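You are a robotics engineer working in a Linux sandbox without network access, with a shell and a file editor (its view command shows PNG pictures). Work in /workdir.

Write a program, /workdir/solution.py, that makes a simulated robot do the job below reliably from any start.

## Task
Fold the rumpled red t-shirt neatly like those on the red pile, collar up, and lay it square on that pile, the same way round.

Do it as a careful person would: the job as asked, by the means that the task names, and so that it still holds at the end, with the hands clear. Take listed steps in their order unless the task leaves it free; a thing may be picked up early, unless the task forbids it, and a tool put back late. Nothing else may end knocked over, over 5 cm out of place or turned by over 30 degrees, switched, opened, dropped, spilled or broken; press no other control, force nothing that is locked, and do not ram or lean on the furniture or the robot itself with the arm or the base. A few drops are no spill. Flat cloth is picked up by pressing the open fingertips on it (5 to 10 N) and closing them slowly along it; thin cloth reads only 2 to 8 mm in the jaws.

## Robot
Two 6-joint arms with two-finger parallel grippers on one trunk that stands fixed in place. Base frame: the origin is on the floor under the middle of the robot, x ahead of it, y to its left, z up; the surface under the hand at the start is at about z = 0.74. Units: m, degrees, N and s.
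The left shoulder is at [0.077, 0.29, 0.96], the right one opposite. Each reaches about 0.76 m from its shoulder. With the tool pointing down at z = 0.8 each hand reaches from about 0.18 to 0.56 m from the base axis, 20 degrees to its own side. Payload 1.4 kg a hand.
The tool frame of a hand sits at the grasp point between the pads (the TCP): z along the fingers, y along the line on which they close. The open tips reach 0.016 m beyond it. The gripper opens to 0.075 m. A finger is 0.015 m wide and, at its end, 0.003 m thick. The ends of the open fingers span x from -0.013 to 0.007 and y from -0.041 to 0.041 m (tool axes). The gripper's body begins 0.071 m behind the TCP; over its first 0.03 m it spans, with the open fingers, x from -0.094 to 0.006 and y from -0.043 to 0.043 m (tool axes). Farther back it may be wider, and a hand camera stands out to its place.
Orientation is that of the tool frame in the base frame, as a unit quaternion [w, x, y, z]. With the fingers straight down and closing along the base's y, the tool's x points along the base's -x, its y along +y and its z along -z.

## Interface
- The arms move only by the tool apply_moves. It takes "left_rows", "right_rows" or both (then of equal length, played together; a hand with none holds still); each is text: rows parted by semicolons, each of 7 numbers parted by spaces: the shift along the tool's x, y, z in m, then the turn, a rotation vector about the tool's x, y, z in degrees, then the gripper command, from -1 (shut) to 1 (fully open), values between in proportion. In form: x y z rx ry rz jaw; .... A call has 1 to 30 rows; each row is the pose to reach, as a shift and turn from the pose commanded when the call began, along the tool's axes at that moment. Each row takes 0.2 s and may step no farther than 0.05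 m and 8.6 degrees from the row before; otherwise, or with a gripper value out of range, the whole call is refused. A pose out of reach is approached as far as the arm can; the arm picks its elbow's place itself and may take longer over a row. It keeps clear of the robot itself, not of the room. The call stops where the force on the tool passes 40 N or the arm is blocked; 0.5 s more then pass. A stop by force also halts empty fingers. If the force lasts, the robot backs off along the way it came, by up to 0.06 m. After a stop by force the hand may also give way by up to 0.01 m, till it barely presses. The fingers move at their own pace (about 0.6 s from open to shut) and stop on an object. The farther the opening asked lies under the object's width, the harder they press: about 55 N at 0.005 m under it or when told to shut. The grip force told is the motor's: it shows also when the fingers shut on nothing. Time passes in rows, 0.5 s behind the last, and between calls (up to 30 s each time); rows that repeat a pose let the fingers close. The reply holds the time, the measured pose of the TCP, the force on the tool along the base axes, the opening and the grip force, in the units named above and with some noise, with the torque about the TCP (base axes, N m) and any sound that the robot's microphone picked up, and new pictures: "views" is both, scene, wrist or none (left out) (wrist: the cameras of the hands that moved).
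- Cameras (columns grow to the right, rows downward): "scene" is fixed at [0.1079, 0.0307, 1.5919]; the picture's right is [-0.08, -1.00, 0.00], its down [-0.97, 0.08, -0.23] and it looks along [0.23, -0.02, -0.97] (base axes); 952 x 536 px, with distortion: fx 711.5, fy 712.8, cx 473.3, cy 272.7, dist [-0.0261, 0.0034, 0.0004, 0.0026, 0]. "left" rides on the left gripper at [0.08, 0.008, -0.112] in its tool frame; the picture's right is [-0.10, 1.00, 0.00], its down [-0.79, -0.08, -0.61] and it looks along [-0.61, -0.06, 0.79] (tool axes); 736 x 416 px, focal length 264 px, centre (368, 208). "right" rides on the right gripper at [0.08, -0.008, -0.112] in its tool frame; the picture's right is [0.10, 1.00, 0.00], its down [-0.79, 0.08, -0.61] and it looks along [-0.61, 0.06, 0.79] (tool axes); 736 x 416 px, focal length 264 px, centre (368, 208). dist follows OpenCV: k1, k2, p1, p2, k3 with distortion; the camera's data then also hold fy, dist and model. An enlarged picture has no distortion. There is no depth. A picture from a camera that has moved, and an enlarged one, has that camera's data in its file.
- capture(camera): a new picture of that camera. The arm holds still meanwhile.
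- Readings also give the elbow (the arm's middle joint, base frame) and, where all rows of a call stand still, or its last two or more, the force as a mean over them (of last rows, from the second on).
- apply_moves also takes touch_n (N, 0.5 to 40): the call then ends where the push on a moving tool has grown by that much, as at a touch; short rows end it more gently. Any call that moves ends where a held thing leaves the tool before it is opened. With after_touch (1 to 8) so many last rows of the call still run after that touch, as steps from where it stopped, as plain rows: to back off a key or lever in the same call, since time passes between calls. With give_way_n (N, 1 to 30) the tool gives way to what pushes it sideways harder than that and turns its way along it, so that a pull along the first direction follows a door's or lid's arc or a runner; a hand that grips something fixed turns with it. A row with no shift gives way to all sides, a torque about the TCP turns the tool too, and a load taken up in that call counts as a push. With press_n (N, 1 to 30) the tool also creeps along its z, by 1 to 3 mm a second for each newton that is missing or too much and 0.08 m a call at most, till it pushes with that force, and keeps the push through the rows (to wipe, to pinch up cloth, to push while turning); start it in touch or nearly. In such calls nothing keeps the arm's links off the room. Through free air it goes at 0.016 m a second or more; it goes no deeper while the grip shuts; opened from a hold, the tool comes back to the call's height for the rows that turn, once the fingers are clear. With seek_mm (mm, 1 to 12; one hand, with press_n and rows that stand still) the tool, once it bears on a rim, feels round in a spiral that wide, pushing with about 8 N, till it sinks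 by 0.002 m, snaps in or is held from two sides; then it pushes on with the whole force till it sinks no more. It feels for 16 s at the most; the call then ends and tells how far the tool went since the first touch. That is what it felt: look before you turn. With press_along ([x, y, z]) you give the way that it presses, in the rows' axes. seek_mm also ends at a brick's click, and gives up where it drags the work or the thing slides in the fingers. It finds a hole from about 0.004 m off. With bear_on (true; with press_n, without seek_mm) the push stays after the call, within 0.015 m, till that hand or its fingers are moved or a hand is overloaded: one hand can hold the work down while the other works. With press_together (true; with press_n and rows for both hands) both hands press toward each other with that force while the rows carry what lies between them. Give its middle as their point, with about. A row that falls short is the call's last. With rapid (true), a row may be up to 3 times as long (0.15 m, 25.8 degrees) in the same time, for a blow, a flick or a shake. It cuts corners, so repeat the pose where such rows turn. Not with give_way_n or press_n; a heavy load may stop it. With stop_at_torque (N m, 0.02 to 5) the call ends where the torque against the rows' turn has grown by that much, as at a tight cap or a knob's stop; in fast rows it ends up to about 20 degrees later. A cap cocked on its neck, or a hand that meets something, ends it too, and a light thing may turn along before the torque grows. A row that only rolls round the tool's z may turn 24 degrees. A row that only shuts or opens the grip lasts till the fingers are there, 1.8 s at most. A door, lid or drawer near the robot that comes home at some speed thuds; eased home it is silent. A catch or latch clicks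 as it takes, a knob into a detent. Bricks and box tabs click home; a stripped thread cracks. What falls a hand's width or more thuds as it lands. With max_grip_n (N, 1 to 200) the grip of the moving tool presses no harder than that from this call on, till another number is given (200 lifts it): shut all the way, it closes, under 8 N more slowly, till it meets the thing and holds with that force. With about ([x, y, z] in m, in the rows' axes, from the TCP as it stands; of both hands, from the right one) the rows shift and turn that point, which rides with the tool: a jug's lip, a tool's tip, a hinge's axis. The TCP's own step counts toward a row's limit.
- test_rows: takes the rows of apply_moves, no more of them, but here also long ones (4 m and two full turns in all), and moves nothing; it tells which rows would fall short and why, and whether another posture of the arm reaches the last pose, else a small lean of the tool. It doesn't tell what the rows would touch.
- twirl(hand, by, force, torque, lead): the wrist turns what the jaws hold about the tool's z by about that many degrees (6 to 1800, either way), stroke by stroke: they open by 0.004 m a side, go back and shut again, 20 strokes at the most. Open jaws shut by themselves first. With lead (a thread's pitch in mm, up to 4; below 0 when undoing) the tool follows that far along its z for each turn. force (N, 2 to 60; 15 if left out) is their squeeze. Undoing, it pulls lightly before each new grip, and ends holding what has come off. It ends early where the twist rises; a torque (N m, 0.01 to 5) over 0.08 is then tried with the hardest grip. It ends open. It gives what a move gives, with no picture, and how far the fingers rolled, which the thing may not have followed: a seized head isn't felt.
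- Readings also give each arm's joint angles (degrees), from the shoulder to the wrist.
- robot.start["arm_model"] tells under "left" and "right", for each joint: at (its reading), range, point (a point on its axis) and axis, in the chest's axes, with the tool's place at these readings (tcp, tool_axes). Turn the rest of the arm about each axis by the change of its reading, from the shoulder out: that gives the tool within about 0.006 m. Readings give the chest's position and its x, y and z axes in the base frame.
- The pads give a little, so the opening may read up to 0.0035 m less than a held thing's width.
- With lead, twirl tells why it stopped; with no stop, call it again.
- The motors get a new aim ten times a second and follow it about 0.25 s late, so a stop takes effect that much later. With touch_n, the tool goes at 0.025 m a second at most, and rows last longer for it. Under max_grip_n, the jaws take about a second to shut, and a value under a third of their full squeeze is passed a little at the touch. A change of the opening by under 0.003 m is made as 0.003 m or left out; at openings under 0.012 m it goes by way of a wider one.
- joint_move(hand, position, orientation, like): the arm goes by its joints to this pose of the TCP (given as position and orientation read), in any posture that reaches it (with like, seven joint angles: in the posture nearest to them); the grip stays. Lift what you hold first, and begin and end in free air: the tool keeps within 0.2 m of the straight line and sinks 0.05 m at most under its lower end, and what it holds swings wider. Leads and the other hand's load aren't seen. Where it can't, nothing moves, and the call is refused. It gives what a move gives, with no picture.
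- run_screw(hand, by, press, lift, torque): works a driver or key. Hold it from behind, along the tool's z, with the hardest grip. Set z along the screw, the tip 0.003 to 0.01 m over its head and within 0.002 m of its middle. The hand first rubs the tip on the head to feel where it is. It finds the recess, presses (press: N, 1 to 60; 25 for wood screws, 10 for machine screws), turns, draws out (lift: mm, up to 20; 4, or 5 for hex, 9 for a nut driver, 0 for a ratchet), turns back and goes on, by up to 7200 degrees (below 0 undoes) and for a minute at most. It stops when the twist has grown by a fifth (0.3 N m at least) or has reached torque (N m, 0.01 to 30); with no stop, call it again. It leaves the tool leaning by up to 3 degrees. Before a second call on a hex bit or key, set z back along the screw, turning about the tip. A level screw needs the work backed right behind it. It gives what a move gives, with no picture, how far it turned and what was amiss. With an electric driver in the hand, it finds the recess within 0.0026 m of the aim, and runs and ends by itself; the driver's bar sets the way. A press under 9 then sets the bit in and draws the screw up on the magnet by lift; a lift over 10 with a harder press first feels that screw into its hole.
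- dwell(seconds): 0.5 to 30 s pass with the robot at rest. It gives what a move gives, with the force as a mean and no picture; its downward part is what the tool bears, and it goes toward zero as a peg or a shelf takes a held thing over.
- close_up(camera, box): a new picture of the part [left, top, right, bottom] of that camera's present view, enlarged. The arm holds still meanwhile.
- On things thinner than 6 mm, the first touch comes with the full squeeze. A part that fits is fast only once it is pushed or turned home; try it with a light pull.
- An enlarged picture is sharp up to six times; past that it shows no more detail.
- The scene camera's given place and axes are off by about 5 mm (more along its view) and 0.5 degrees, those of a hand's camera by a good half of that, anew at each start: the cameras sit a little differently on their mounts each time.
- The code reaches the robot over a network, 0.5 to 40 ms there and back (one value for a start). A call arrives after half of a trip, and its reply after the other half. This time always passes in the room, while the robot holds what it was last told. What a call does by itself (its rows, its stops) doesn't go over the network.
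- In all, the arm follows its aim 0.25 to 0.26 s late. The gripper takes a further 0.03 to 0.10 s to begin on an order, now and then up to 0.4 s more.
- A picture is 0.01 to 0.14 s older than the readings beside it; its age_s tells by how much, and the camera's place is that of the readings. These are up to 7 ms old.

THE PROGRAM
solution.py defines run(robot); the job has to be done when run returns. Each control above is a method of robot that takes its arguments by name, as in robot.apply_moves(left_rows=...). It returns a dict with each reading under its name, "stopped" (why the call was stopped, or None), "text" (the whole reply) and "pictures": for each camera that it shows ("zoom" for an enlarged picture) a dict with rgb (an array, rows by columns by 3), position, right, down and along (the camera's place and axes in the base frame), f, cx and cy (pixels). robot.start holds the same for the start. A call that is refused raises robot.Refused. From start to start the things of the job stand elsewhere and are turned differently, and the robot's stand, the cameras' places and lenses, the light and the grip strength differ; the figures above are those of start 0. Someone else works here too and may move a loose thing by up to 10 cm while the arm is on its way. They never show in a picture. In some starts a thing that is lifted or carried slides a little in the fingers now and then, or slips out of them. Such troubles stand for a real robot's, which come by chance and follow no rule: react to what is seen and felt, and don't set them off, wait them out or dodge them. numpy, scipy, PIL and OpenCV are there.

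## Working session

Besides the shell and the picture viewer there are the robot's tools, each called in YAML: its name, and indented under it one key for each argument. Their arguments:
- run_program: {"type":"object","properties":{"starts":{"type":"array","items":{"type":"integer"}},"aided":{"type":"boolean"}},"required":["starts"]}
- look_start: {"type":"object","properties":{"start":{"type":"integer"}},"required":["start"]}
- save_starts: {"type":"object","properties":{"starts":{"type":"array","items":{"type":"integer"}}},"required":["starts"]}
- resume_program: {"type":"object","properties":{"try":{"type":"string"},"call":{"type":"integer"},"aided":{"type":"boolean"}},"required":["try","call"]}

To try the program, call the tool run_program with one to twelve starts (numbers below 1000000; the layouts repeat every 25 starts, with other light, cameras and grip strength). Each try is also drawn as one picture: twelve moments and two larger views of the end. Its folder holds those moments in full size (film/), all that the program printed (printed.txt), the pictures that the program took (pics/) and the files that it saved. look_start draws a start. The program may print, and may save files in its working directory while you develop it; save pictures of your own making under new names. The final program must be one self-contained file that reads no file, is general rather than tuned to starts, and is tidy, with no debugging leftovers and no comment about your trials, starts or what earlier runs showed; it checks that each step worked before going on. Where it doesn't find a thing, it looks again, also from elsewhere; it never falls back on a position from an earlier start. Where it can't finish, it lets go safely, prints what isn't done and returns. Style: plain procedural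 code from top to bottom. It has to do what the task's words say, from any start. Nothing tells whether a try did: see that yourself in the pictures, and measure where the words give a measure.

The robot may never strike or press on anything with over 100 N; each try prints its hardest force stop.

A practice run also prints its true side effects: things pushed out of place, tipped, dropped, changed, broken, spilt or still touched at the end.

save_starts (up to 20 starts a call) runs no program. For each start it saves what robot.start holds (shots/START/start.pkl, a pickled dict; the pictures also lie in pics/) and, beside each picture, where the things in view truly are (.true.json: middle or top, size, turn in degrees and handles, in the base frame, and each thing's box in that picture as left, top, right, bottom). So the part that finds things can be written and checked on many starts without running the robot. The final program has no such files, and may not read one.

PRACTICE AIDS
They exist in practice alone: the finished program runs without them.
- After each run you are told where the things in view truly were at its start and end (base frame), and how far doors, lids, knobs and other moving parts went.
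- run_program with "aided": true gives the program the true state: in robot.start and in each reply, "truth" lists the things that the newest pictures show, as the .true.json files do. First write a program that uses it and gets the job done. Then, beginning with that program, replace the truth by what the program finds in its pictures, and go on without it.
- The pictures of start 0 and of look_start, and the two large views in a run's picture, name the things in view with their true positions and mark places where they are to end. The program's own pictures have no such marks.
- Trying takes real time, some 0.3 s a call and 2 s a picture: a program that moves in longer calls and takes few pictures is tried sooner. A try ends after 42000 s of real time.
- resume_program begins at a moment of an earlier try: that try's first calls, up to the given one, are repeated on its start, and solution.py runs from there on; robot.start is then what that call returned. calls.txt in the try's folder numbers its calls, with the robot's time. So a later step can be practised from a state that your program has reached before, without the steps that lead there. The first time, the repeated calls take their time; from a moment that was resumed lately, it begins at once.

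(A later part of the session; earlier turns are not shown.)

```bash
cd /workdir; wc -l src/*; cat src/a_head* src/b_arm*
```

```text
  117 src/a_head.py
  125 src/b_arm.py
  173 src/c_move.py
  175 src/d_see.py
  190 src/e_find.py
  235 src/f_plan.py
  412 src/g_steps.py
 1427 total
"""Folds the rumpled t-shirt like those on the pile and lays it on that pile.

The shirt is opened and smoothed by hanging it from both hands and drawing it onto the table: by its
cuffs, then by its hem. Hung from one fold line and laid down to and fro, it becomes a strip with
both sides turned under. Lifted across its middle, the strip doubles, and so it is laid on the pile.
Every step is chosen from a fresh look at the shirt, so a step that fails is made good.
"""
import cv2
import numpy as np
from scipy.spatial import cKDTree
from scipy.spatial.transform import Rotation

# The robot. A pose is: fingertip x, y, z, yaw, lean toward x, lean toward y, opening.
HANDS = ("left", "right")
SIDE = {"left": 1, "right": -1}
BASE = {"left": np.array([0.06, 0.3, 0.96]), "right": np.array([0.06, -0.3, 0.96])}
JOINT_LOW = np.array([-148, -88, 20, -88, 2, -118])
JOINT_HIGH = np.array([173, 118, 175, 88, 178, 118])
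RADII = np.array([0.015, 0.035, 0.06, 0.025, 0.04, 0.04, 0.05, 0.045, 0.055, 0.065, 0.05])
TIP = 0.017
EMPTY_JAWS = 0.0012
HEM_LAYERS = 0.0021
TWO_LAYERS = 0.0028
THREE_LAYERS = 0.0042
PARKS = {"left": (0.2, 0.56), "right": (0.14, -0.58)}
TURNS = np.arange(-3, 4) * 0.75
LEANS = np.array([(x, y) for x in range(-80, 81, 10) for y in range(-80, 81, 10) if np.hypot(x, y) < 87], float)

# The table and the shirts. Places on a shirt are reckoned from the hull of its printed boat.
TABLE = 0.74
TABLE_SIZE = np.array([0.55, 0.9])
PILE_TO_TABLE_MIDDLE = (0.06, 0.3)
PILE_HEIGHT = 0.042
FOLDED_SIZE = np.array([0.222, 0.182])
HALF_BODY = 0.157
STRIP_WIDTH = 0.164
SIDE_FOLD = 0.076
LAST_FOLD = -0.037
MOST_MISS = 0.025
MOST_STICKING_OUT = 0.015
HULL_TO_MIDDLE = 0.08
PRINT_AREA = 0.0036
MOST_ROUNDS = 36

# Ways to lay down cloth that hangs from both hands, reckoned from where the hands end: (toward the
# cloth, to the left). A path's places are: toward the cloth, height, and how much higher one hand is.
BY_CORNERS = {"span": 0.37, "path": [(0.325, 0.4, 0.04), (0.28, 0.32, 0.04), (0.1, 0.125, 0.02), (0, 0.03, -0.02)],
              "covers": [(-0.03, 0.2), (-0.01, -0.18), (0.1, -0.18), (0.22, 0.19), (0.22, -0.1), (0.35, 0)]}
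BY_CUFFS = {"span": 0.42, "path": [(0.33, 0.36, 0), (0.31, 0.29, 0), (0.08, 0.09, 0), (0, 0.02, 0)],
            "covers": [(q, k * t) for q, t in ((-0.06, 0.05), (-0.04, 0.21), (0.05, 0.22), (0.17, 0.16), (0.3, 0.15)) for k in (1, -1)]}
BY_HEM = {"span": 0.29, "path": [(0.435, 0.44, 0), (0.415, 0.395, 0), (0.21, 0.21, 0), (0.06, 0.06, 0), (0, 0.014, 0)],
          "covers": [(q, k * t) for q, t in ((0, 0.14), (0.12, 0.16), (0.25, 0.2), (0.35, 0.18), (0.4, 0.06)) for k in (1, -1)]}
BY_RIM = dict(BY_CUFFS, span=0.44, path=[(0.35, 0.43, 0), (0.33, 0.32, 0), (0.08, 0.09, 0), (0, 0.02, 0)])
BY_FOLD = {"span": 0.11, "path": [(0.21, 0.3, 0), (0.205, 0.19, 0), (0.03, 0.05, 0), (0, 0.02, 0)],
           "covers": [(q, t) for q in (-0.04, 0.09, 0.22) for t in (-0.13, 0.13)]}
TO_AND_FRO = {"span": 0.38, "path": [(-0.03, 0.335, 0), (-0.025, 0.293, 0), (0.116, 0.153, 0), (0.21, 0.141, 0),
                                     (0.146, 0.136, 0), (0.035, 0.045, 0), (0, 0.018, 0)],
              "covers": [(q, t) for q in (-0.025, 0.17) for t in np.linspace(-0.22, 0.22, 9)]}
ONTO_PILE = [(0.115, 0.275), (0.112, 0.228), (0.03, 0.168), (-0.052, 0.088), (-0.086, 0.054)]

# Charts are views from straight above, in which each cell holds what is seen there.
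CELL = 0.002
GRID = np.stack(np.meshgrid(np.arange(0.1, 0.95, CELL), np.arange(-0.8, 0.8, CELL), indexing="ij"), -1)
UNSEEN, OTHER, BLUE, PALE, RED = range(5)

state = {}
import os, re, time, pickle  # dbg
np.set_printoptions(precision=3, suppress=True, linewidth=200)  # dbg
T0 = time.time()  # dbg
def dbg(*a): print(f"[{time.time()-T0:.0f}|{state['reply'].get('time_s')}]", *a, file=open("log.txt", "a"))  # dbg
def which(): return int(re.search(r"start(\d+)", os.getcwd()).group(1))  # dbg
def V(name): return {**dict(redo=0), **VARIANTS.get(int(os.environ.get("VAR", which() // 100 % 10)), {})}[name]  # dbg
VARIANTS = {7: dict(redo=1)}  # dbg
def keep(name, **k): state["kept"] = state.get("kept", 0) + 1; pickle.dump(dict(k, state={a: b for a, b in state.items() if a not in ("robot", "last", "steps")}), open(f"k{state['kept']:02d}_{name}.pkl", "wb"))  # dbg


# ---------------------------------------------------------------- plane geometry

def unit(v):
    v = np.asarray(v, float)
    return v / (length(v)[..., None] + 1e-12)


def length(v):
    return np.sqrt(np.einsum("...i,...i", v, v))


def way(angle):
    return np.stack([np.cos(np.radians(angle)), np.sin(np.radians(angle))], -1)


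def heading(v):
    return np.degrees(np.arctan2(v[..., 1], v[..., 0]))


def wrap(angle, period=360):
    return (angle + period / 2) % period - period / 2


def into(frame, points):
    """Points as (ahead, to the left) in a frame, which is (x, y, heading)."""
    return (points - frame[:2]) @ way([frame[2], frame[2] + 90]).T


def out_of(frame, points):
    return frame[:2] + np.asarray(points) @ way([frame[2], frame[2] + 90])


def inside(frame, size, points):
    """How far the points lie inside the rectangle of that size around the frame."""
    margins = size / 2 - np.abs(into(frame, points))
    return np.minimum(margins[..., 0], margins[..., 1])


def bearing(hand, point):
    return heading(point[..., :2] - BASE[hand][:2])


# ---------------------------------------------------------------- the arms' postures

def tool_axes(poses):
    angles = np.radians(np.atleast_2d(poses)[:, 3:6])
    zero = np.zeros(len(angles))
    lean = Rotation.from_rotvec(np.c_[angles[:, 2], -angles[:, 1], zero])
    yaw = Rotation.from_rotvec(np.c_[zero, zero, angles[:, 0]])
    return lean.as_matrix() @ yaw.as_matrix() * [-1, 1, -1]


def measured(hand):
    reply = state["reply"]
    axes = Rotation.from_quat(np.roll(reply[hand + "_orientation"], -1)).as_matrix()
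    lean = unit(axes[:2, 2]) * np.degrees(np.arccos(np.clip(-axes[2, 2], -1, 1)))
    pose = np.r_[reply[hand + "_position"] + TIP * axes[:, 2], 0, lean, reply[hand + "_width"]]
    yaw = -heading((tool_axes(pose)[0].T @ axes)[:, 0])
    pose[3] = bearing(hand, pose) + wrap(yaw - bearing(hand, pose))
    return pose


def arm_shape(hand, poses):
    """The room left in the joints, as a length, and the centres of balls that cover hand and arm."""
    poses = np.atleast_2d(poses)
    axes, tip, up = tool_axes(poses), poses[:, :3], np.array([0, 0, 1.0])
    wrist = tip - axes @ [0.044, 0, 0.1665 + TIP]
    out = unit((wrist - BASE[hand]) * [1, 1, 0])
    across = np.cross(up, out)
    pitch = np.arctan2((axes[:, :, 2] * out).sum(1), axes[:, 2, 2]) % (2 * np.pi)
    link = out * np.sin(pitch)[:, None] + up * np.cos(pitch)[:, None]
    motor = np.cross(link, across)
    shoulder, knuckle = BASE[hand] + 0.02 * out, wrist - 0.0738 * link
    span = length(knuckle - shoulder)
    bend = np.arccos(np.clip((span**2 - 0.264**2 - 0.2522**2) / (2 * 0.264 * 0.2522), -1, 1))
    swing = np.arctan2(((knuckle - shoulder) * out).sum(1), knuckle[:, 2] - shoulder[:, 2])
    swing -= np.arctan2(0.2522 * np.sin(bend), 0.264 + 0.2522 * np.cos(bend))
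    elbow = shoulder + 0.264 * (out * np.sin(swing)[:, None] + up * np.cos(swing)[:, None])
    roll = np.arctan2(-(axes[:, :, 1] * motor).sum(1), -(axes[:, :, 0] * motor).sum(1))
    joints = np.degrees(np.c_[-SIDE[hand] * np.arctan2(out[:, 1], out[:, 0]), swing, bend + 0.24,
                              pitch - swing - bend - 0.24, np.arccos((axes[:, :, 2] * across).sum(1)), roll])
    slack = np.minimum(np.minimum(joints - JOINT_LOW, JOINT_HIGH - joints).min(1) / 500, 0.512 - span)
    balls = [tip + axes @ p for p in ([0, 0, -0.015], [-0.02, 0, -0.06], [-0.044, 0, -0.105], [0.08, 0, -0.133])]
    balls += [wrist, wrist + 0.062 * motor] + [knuckle + k * (elbow - knuckle) for k in (0, 0.33, 0.66, 1)]
    return slack, np.stack(balls + [(elbow + shoulder) / 2], 1)


def from_wall(points):
    """How far points lie before the wall behind the table. Till the table is found, the arms stay near."""
    if "table" not in state:
        return 0.62 - points[..., 0]
    return TABLE_SIZE[0] / 2 - (points[..., :2] - state["table"][:2]) @ way(state["table"][2])


def clearance(hand, poses):
    """How far each pose is from a joint's end, the wall, the table, the pile and the robot's own body."""
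    slack, balls = arm_shape(hand, poses)
    wall = from_wall(balls) - RADII - 0.015
    trunk = length(np.maximum(np.abs(balls) - [0.163, 0.42, 0.85], 0)) - RADII
    table = balls[:, 2:, 2] - TABLE - RADII[2:] * 0.8
    if "pile" in state:
        beside = np.maximum(-inside(state["pile"], FOLDED_SIZE, balls[:, 2:, :2] - state["offset"]), 0)
        table = np.minimum(table, np.hypot(beside, balls[:, 2:, 2] - TABLE - PILE_HEIGHT) - RADII[2:])
    posts = balls[:, :6, None] - list(BASE.values())
    posts[..., 2] = np.maximum(posts[..., 2] - 0.2, 0)
    posts = length(posts).min(2) - RADII[:6] - 0.055
    return np.minimum(slack, np.concatenate([wall, trunk, table, posts], 1).min(1))


def arms_apart(left, right):
    """The gaps between two arms, given as their balls."""
    return (length(left[..., :, None, :] - right[..., None, :, :]) - RADII - RADII[:, None]).min((-2, -1))


def leaned(hand, poses, room=0.004):
    """The poses, each with the least further lean that makes it reachable."""
    further = np.arange(-60, 96, 5.0)
    tries = np.repeat(poses[:, None], len(further), 1)
    tries[..., 4:6] += further[:, None] * way(bearing(hand, poses))[:, None]
    found = clearance(hand, tries.reshape(-1, 7)).reshape(len(poses), -1)
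    return tries[np.arange(len(poses)), np.argmax(np.minimum(found, room) - np.abs(further) * 2e-5, 1)]


def postures(hand, wish, level, before, give):
    """Poses at the wished fingertip place, with their costs. Level ones set both fingertips down at once.

    However a hand leans, its jaws are to close across the wished yaw, give or take so many degrees.
    """
    usual = bearing(hand, wish) if before is None else before[hand][3]
    wish = np.r_[wish[:3], usual + wrap(wish[3] - usual), wish[4:]]
    yaws = wish[3] + give * TURNS
    leans = np.arange(-35, 41, 5.0)[:, None] * way(yaws)[:, None] if level else np.tile(LEANS, (len(yaws), 1, 1))
    poses = np.tile(wish, (*leans.shape[:2], 1))
    poses[..., 3], poses[..., 4:6] = yaws[:, None], leans
    poses = poses.reshape(-1, 7)
    cost = length((poses - wish)[:, 3:6] / [give, 35, 35]) ** 2
    askew = poses[:, 3] - heading(poses[:, 4:6])
    roll = wrap(heading(way(askew) * np.c_[np.cos(np.radians(length(poses[:, 4:6]))), np.ones(len(poses))]) - askew)
    poses[:, 3] += roll
    cost += (roll / 40) ** 2 + np.maximum(0.015 - clearance(hand, poses), 0) * 1500
    cost += np.maximum(np.abs(poses[:, 3] - bearing(hand, wish)) - 120, 0)
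    if before is not None:
        cost += length((poses - before[hand])[:, 4:6] / 70) ** 2
    best = np.argsort(cost)[:70]
    return poses[best], cost[best]


def stance(wishes, level=False, before=None, give=20):
    """Reachable poses for one hand or both, as like the wished ones as may be, and how awkward they are."""
    found = {hand: postures(hand, wish, level, before, give) for hand, wish in wishes.items()}
    if len(found) == 1:
        return {hand: poses[0] for hand, (poses, _) in found.items()}, min(cost[0] for _, cost in found.values())
    (left, left_cost), (right, right_cost) = found["left"], found["right"]
    gap = arms_apart(arm_shape("left", left)[1][:, None], arm_shape("right", right)[1])
    cost = left_cost[:, None] + right_cost + np.maximum(0.015 - gap, 0) * 1500
    i, j = np.unravel_index(np.argmin(cost), cost.shape)
    return {"left": left[i], "right": right[j]}, cost[i, j]


def stances(all_wishes, give=20):
    """The legs of a move through these wishes, with postures that follow smoothly on one another."""
    legs = [present()]
    for wishes in all_wishes:
        legs.append(dict(stance(wishes, before=legs[-1], give=give)[0], step=0.04))
    return legs[1:]
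```

```bash
cd /workdir; cat src/c_move* src/d_see*
```

```text
# ---------------------------------------------------------------- moving

def play(paths, rapid=False):
    """Sends the hands along their paths, a pose a row. Tells whether they got to the end."""
    for hand, path in paths.items():  # dbg
        if clearance(hand, path).min() < 0: dbg("!! tight", hand, path[clearance(hand, path).argmin()], clearance(hand, path).min().round(3))  # dbg
    if least_gap(paths) < 0.003: dbg("!! arms", least_gap(paths).round(3))  # dbg
    for first in range(0, len(next(iter(paths.values()))), 30):
        rows = {}
        for hand, path in paths.items():
            part = np.vstack([state[hand], path[first:first + 30]])
            axes = tool_axes(part)
            tcp = part[:, :3] - TIP * axes[:, :, 2]
            turn = np.degrees(Rotation.from_matrix(axes[0].T @ axes).as_rotvec())
            numbers = np.c_[(tcp - tcp[0]) @ axes[0], turn, np.clip(part[:, 6] / 0.0375 - 1, -1, 1)]
            rows[hand + "_rows"] = ";".join(" ".join(f"{v:.5f}" for v in row) for row in numbers[1:])
        try:
            reply = state["reply"] = state["robot"].apply_moves(rapid=rapid, **rows)
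        except state["robot"].Refused as refusal:
            print("A move was refused:", refusal)
            return False
        cut_short = reply["stopped"] or "out of reach" in reply["text"] or "now the measured one" in reply["text"]
        for hand, path in paths.items():
            end = path[first:first + 30][-1]
            state[hand] = np.r_[measured(hand)[:6], state[hand][6]] if cut_short else end
        dbg("   ", *[f"|{h[0]} {measured(h)[:3]} {measured(h)[3:6].round()} e={((measured(h) - state[h])[:3] * 1000).round()} F={reply[h + '_contact_force']} w={reply[h + '_width']}" for h in paths], [l for l in reply["text"].split("\n") if l and not l.startswith(("time_s", "left_", "right_", "chest", "left joints", "right joints"))] or "")  # dbg
        if cut_short:
            return False
    return True


def route(legs):
    """Cuts legs into rows. A leg maps hands to their next poses, and may give the "step" of a row."""
    paths = {hand: [state[hand]] for hand in HANDS if any(hand in leg for leg in legs)}
    limits = []
    for leg in legs:
        step = leg.get("step", 0.044)
        turn = 7.5 * max(step / 0.044, 1)
        ways = {hand: leg.get(hand, path[-1]) - path[-1] for hand, path in paths.items()}
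        count = int(max(max(length(w[:3]) / step, length(w[3:6]) / turn) for w in ways.values()) + 0.99) or 1
        limits += [1.1 * turn] * count
        for hand, path in paths.items():
            path.extend(leaned(hand, path[-1] + np.outer(np.arange(1, count + 1) / count, ways[hand])))
    turns = [Rotation.from_matrix(tool_axes(path)) for path in paths.values()]
    parts = (np.degrees(np.max([(t[:-1].inv() * t[1:]).magnitude() for t in turns], 0)) // limits + 1).astype(int)
    times = np.concatenate([k + np.arange(1, n + 1) / n for k, n in enumerate(parts)])
    return {hand: np.stack([np.interp(times, np.arange(len(path)), column) for column in np.transpose(path)], 1)
            for hand, path in paths.items()}


def least_gap(paths):
    return arms_apart(*[arm_shape(hand, paths.get(hand, state[hand]))[1] for hand in HANDS]).min()


def move(*legs):
    return play(route(legs))


def pose_at(point, height, yaw, opening=0.0, lean=(0, 0)):
    """A pose over a place on the charts, which lie a little off from where the hands reckon they are."""
    if inside(state["pile"], FOLDED_SIZE, point) > -0.03 and height > 0:
        height = max(height, PILE_HEIGHT + 0.012)
    point = point - max(0.035 - from_wall(point), 0) * way(state["table"][2])
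    return np.r_[point + state["offset"], TABLE + height, yaw, lean, opening]


def raised(poses, by, opening=None):
    return {hand: np.r_[p[:2], p[2] + by, p[3:6], p[6] if opening is None else opening] for hand, p in poses.items()}


def present(hands=HANDS):
    return {hand: state[hand] for hand in hands}


def travel(goals, first=()):
    """Swings empty hands round their shoulders to the goals, clear above all that lies on the table."""
    legs = [{} for _ in range(4)]
    for hand, goal in goals.items():
        ends = np.array([first[-1].get(hand, state[hand]) if first else state[hand], goal])
        radii, angles = length(ends[:, :2] - BASE[hand][:2]), bearing(hand, ends)
        far = length(ends[1, :2] - ends[0, :2]) > 0.06
        for leg, share, least in zip(legs, (0, 0.33, 0.67, 1), (0.1, 0.15, 0.15, 0.1)):
            blend = np.array([1 - share, share])
            leg[hand] = blend @ ends
            leg[hand][:3] = *(BASE[hand][:2] + blend @ radii * way(blend @ angles)), max(leg[hand][2], TABLE + least * far)
    found = []
    for order in ([HANDS], [["left"], ["right"]], [["right"], ["left"]])[:2 * len(goals) - 1]:
        swing = [dict({h: leg[h] for h in hands if h in leg}, step=0.075) for hands in order for leg in legs]
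        found.append(route([*first, *swing, goals]))
        if least_gap(found[-1]) > 0.003:
            break
    return play(max(found, key=lambda paths: round(least_gap(paths), 3)), rapid=True)


def unwind(hand, goal):
    """Brings an arm that is caught in a wrong posture to the goal by its joints."""
    robot, axes = state["robot"], tool_axes(goal)[0]
    try:
        state["reply"] = robot.joint_move(hand=hand, position=(goal[:3] - TIP * axes[:, 2]).tolist(), like=list(robot.start[hand + "_joint angles"]),
                                          orientation=np.roll(Rotation.from_matrix(axes).as_quat(), 1).tolist())
        dbg("!! unwound", hand, measured(hand), goal, state["reply"]["text"])  # dbg
        state[hand] = np.r_[(measured(hand) if state["reply"]["stopped"] else goal)[:6], state[hand][6]]
    except robot.Refused as refusal:
        print("A move was refused:", refusal)


def park(first=()):
    """Takes both arms out of the scene camera's view of the table."""
    goals = {}
    for hand in HANDS:
        place = np.array(PARKS[hand])
        if length(state[hand][:2] - place) > 0.02:
            roll = np.clip(state[hand][3] - bearing(hand, place), -70, 70)
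            goals[hand] = np.r_[place, TABLE + 0.22, bearing(hand, place) + roll, 0, 0, 0.035]
    if goals and not travel(goals, first):
        for hand, goal in goals.items():
            if not travel({hand: goal}):
                unwind(hand, goal)
    for hand in goals:
        if length((measured(hand) - state[hand])[:6] / [1, 1, 1, 300, 300, 300]) > 0.02:
            dbg("!! resync", hand, measured(hand) - state[hand])  # dbg
            state[hand] = np.r_[measured(hand)[:6], state[hand][6]]


def let_go():
    """Opens the fingers a little where they are, draws them out of the cloth and parks the arms."""
    shut = present([hand for hand in HANDS if state[hand][6] == 0])
    legs = [raised(shut, by, 0.028) for by in (0.003, 0.006, 0.055) if shut]
    for hand in shut:
        legs[-1][hand][:2] -= 0.04 * tool_axes(shut[hand])[0, :2, 2]
    park(legs)


def holds(hand):
    return state[hand][6] == 0 and EMPTY_JAWS < state["reply"][hand + "_width"] < 0.02


def pinch(goals, force):
    """Presses the open fingertips on the cloth at the goals and shuts them along it. Gives the heights of the touches."""
    lags = {hand: (measured(hand) - state[hand])[2] for hand in goals}
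    lags = {hand: lag - np.clip(lag, -0.002, 0.002) for hand, lag in lags.items()}
    if not move(raised(goals, 0.024), dict(raised(goals, 0.002), step=0.0075)):
        return {}
    for _ in range(6):
        pushes = {h: state["reply"][h + "_contact_force"][2] + 1500 * ((measured(h) - state[h])[2] - lags[h]) for h in goals}
        deeper = {h: state[h] - np.eye(7)[2] * np.clip((force - pushes[h]) / 2500, 0.002, 0.005) for h in goals if pushes[h] < force}
        if not deeper or not move(deeper):
            break
    heights = {hand: measured(hand)[2] - TABLE for hand in goals}
    shut = raised(present(goals), -0.001, 0)
    for pose in shut.values():
        pose[:2] -= 0.002 * way(pose[3])
    move(shut, shut, raised(shut, 0.002))
    if any(state["reply"][hand + "_width"] > 0.009 for hand in goals):
        move(raised(present(goals), 0, 0))
    return heights


def between(left, right):
    """The true way from the right fingertips to the left ones, given the hands' poses."""
    return (left - right)[:3] - state["bias"]["left"] + state["bias"]["right"]


def tauten(most):
    """Draws the hands apart till the cloth between them holds them back, and gives their distance."""
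    while True:
        across, span = between(state["left"], state["right"]), length(between(*map(measured, HANDS)))
        apart = {hand: state[hand] + np.r_[SIDE[hand] * 0.01 * unit(across), 0, 0, 0, 0] for hand in HANDS}
        apart = {hand: pose for hand, pose in apart.items() if from_wall(pose[:2] - state["offset"]) > 0.03}
        if length(across) - span > 0.009 or length(across) > most or not apart or not move(apart):
            return span


# ---------------------------------------------------------------- pictures

def disc(radius):
    return cv2.getStructuringElement(cv2.MORPH_ELLIPSE, (2 * radius + 1, 2 * radius + 1))


def grown(mask, radius):
    return cv2.dilate(mask.astype(np.uint8), disc(radius)) > 0


def shrunk(mask, radius):
    return cv2.erode(mask.astype(np.uint8), disc(radius), borderValue=0) > 0


def patches(mask, least_area):
    """The connected parts of a chart's mask with their holes filled, the largest first."""
    borders = cv2.findContours(mask.astype(np.uint8), cv2.RETR_EXTERNAL, cv2.CHAIN_APPROX_SIMPLE)[0]
    borders = sorted((b for b in borders if cv2.contourArea(b) * CELL**2 > least_area), key=cv2.contourArea)
    return [cv2.fillPoly(np.zeros(mask.shape, np.uint8), [b], 1) > 0 for b in borders[::-1]]


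def area(mask):
    return np.count_nonzero(mask) * CELL**2


def value_at(chart, points):
    cells = np.clip(np.rint((points - GRID[0, 0]) / CELL).astype(int), 0, np.array(chart.shape) - 1)
    return chart[cells[..., 0], cells[..., 1]]


def camera_axes(picture):
    return np.array([picture["right"], picture["down"], picture["along"]])


def project(picture, points):
    """The column, row and depth at which points appear in a picture."""
    x, y, depth = np.moveaxis(((points - picture["position"]) @ camera_axes(picture).T).astype(np.float32), -1, 0)
    x, y = (np.clip(v / np.maximum(depth, 1e-4), -2, 2) for v in (x, y))
    k1, k2, p1, p2, k3 = picture.get("dist", np.zeros(5))
    r = x * x + y * y
    gain = 1 + r * (k1 + r * (k2 + r * k3))
    x, y = x * gain + 2 * p1 * x * y + p2 * (r + 2 * x * x), y * gain + p1 * (r + 2 * y * y) + 2 * p2 * x * y
    return picture["f"] * x + picture["cx"], picture.get("fy", picture["f"]) * y + picture["cy"], depth


def from_above(picture, image, height):
    """An image of the picture's size, charted as if all in it lay at that height over the table."""
    columns, rows, _ = project(picture, np.dstack([GRID, np.full(GRID.shape[:2], TABLE + height)]))
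    return cv2.remap(image, columns.astype(np.float32), rows.astype(np.float32), cv2.INTER_NEAREST)


def behind_gripper(column, row, opening):
    """By how many pixels a place in a hand's picture lies within the outline of its own gripper."""
    halves = np.array([-150, 14, 52, 90, 160]) + opening * np.array([-900, 950, 1350, 1700, 700])
    return np.minimum(np.interp(row, [0, 160, 225, 285, 310], halves) - np.abs(column - 368), row - 160)


def sort_colours(picture, camera):
    """What each pixel shows. The shirt's front is red; its back and its sleeves are pale."""
    red, green, blue = np.moveaxis(np.log(cv2.GaussianBlur(picture["rgb"].astype(np.float32), (0, 0), 1) + 4), -1, 0)
    redness = red - green - 0.55 * (green - blue)
    kinds = np.full(red.shape, OTHER, np.uint8)
    cloth = redness > 0.2 + np.maximum(green - blue - 0.4, 0) + 0.5 * np.maximum(3.4 - red, 0)
    if cloth.any():
        kinds[cloth] = PALE
        level = np.percentile(redness[cloth], 70)
        level = max(level, 0.85 * state["first red"].setdefault(camera, level))
        kinds[cloth & (cv2.blur(redness, (3, 3)) > 0.72 * level)] = RED
    kinds[blue - green > 0.03] = BLUE
    for hand in HANDS:
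        if hand == camera:
            kinds[behind_gripper(*np.indices(kinds.shape)[::-1], state["reply"][hand + "_width"]) > 0] = UNSEEN
            continue
        for column, row, depth, radius in zip(*project(picture, arm_shape(hand, measured(hand))[1][0]), RADII):
            if depth > 0.08:
                cv2.circle(kinds, (int(column), int(row)), int(picture["f"] * (radius + 0.012) / depth), UNSEEN, -1)
    return kinds


def take_picture(camera):
    picture = dict(state["robot"].capture(camera=camera)["pictures"][camera])
    picture["kinds"] = sort_colours(picture, camera)
    if camera == "scene": state["scene"] = {k: v for k, v in picture.items() if k not in ("rgb", "kinds")}  # dbg
    state["last"] = picture  # dbg
    return picture


def chart_of(picture, height=0.006):
    return from_above(picture, picture["kinds"], height)


def overlook(hand, frame, size):
    """A pose from which the hand's camera sees a rectangle on the table, from as nearly above it as it can."""
    place, view, focal = state["mounts"][hand]
    leans = LEANS[length(LEANS) < 65]
    yaws = bearing(hand, frame) + np.arange(-105, 106, 15)
    poses = np.array([(0, 0, 0, yaw, *lean, 0) for yaw in yaws for lean in leans])
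    axes = tool_axes(poses)
    marks = out_of(frame, [size * (i, j) for i in np.linspace(-0.5, 0.5, 5) for j in np.linspace(-0.5, 0.5, 5)])
    found = []
    for back, height in ((0, 0.42), (0.07, 0.42), (0.14, 0.4), (0.21, 0.38)):
        eye = np.r_[out_of(frame, [-back, 0]), TABLE + height]
        x, y, depth = np.moveaxis((np.c_[marks, np.full(len(marks), TABLE + 0.04)] - eye) @ axes @ view.T, -1, 0)
        column, row = 368 + focal * x / np.maximum(depth, 0.01), 208 + focal * y / np.maximum(depth, 0.01)
        free = np.min([-behind_gripper(column, row, 0), row, 416 - row, 350 - np.abs(column - 368)], (0, 2))
        poses[:, :3] = eye - axes @ place
        cost = np.maximum(22 - free, 0) / 5 + np.maximum(0.015 - clearance(hand, poses), 0) * 2000 + back * 15
        cost += length(poses[:, 4:6]) / 60 + np.abs(poses[:, 3] - state[hand][3]) / 200
        found.append((cost.min(), poses[cost.argmin()].copy()))
    return min(found, key=lambda f: f[0])[1]


def edges(mask, seen):
    """The (row, column) places along a mask's edge where both sides are seen, and the way outward at each."""
    soft = cv2.GaussianBlur(mask.astype(np.float32), (0, 0), 1.2)
    at = np.nonzero((soft > 0.5) & ~shrunk(soft > 0.5, 1) & shrunk(seen, 5))
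    outward = -unit(np.stack([slope[at] for slope in np.gradient(soft)], -1))
    return np.stack(at, -1) + outward / 2, outward


def corrected(picture, tip, error):
    """A hand's picture with its camera turned about the fingertips and shifted."""
    turn = Rotation.from_rotvec(error[3:]).as_matrix()
    axes = {name: turn @ picture[name] for name in ("right", "down", "along")}
    return dict(picture, position=tip + turn @ (picture["position"] - tip) + error[:3], **axes)


def landing(picture, pixels):
    """Where the rays through (row, column) places meet cloth that lies on the table."""
    slopes = (pixels[:, ::-1] - [picture["cx"], picture["cy"]]) / picture["f"]
    rays = np.c_[slopes, np.ones(len(slopes))] @ camera_axes(picture)
    return picture["position"][:2] + rays[:, :2] * (picture["position"][2] - TABLE - 0.006) / np.maximum(-rays[:, 2:], 0.01)


def by_pile(picture, points, margin):
    """Whether places on the table lie at the pile, or behind it as the picture sees them."""
    eye = picture["position"]
    on_sight_line = points + (eye[:2] - points) * PILE_HEIGHT / (eye[2] - TABLE)
    return inside(state["pile"], FOLDED_SIZE, np.array([points, on_sight_line])).max(0) > -margin


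def register(hand, picture, chart):
    """Fits the cloth's edges in a hand's picture to the chart: the hand's error, and the share of edges that fit."""
    cells, normals = edges(chart >= PALE, chart != UNSEEN)
    marks = GRID[0, 0] + cells * CELL
    cloth, light = picture["kinds"] >= PALE, cv2.blur(picture["rgb"][..., 0], (5, 5))
    dark = shrunk(~cloth & (light < 0.33 * np.percentile(light, 95)), 6)
    pixels, outward = edges(cloth & grown(shrunk(cloth, 6), 12), (picture["kinds"] != UNSEEN) & ~grown(dark, 6))
    tip, eye = measured(hand)[:3], picture["position"]
    spots = landing(picture, pixels)
    steep = length(spots - eye[:2]) < 2.5 * (eye[2] - TABLE)
    free = ~by_pile(picture, spots - state["offset"], 0.03) & (inside(state["table"], TABLE_SIZE, spots) > 0)
    chosen = np.flatnonzero(steep & free)[::2]
    expected, spread = np.r_[-state["offset"], 0, 0, 0, 0], np.array([state["doubt"]] * 2 + [0.004] + [0.05] * 3)
    if len(chosen) < 30 or len(marks) < 30:
        return expected, 0
    pixels, outward, error = pixels[chosen], outward[chosen], expected
    tree = cKDTree(np.c_[marks, 0.02 * normals])
    for gate in np.geomspace(0.03, 0.004, 14):
        spots = landing(corrected(picture, tip, error), pixels)
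        steps = landing(corrected(picture, tip, error), pixels + outward) - spots
        nearest = tree.query(np.c_[spots, 0.02 * unit(steps)])[1]
        normal, miss = normals[nearest], spots - marks[nearest]
        charted = value_at(chart, spots) != UNSEEN
        slant = np.abs((normal * (spots - eye[:2])).sum(1)) / (eye[2] - TABLE)
        weight = charted * np.sqrt(np.minimum(length(steps), 0.002) / 0.01) / (0.0015 + 0.004 * slant + 0.01 * length(spots - tip[:2]))
        weight /= 1 + (length(miss) / gate) ** 2
        moved = [landing(corrected(picture, tip, error + 1e-4 * e), pixels) - spots for e in np.eye(6)]
        slopes = (np.array(moved) * normal).sum(-1).T / 1e-4
        system = np.vstack([slopes * weight[:, None], np.diag(1 / spread)])
        wanted = np.r_[-(miss * normal).sum(1) * weight, (expected - error) / spread]
        error = error + np.linalg.lstsq(system, wanted, rcond=None)[0]
    return error, np.count_nonzero(charted & (length(miss) < 0.005 + 0.006 * slant)) / max(np.count_nonzero(charted), 30)
```

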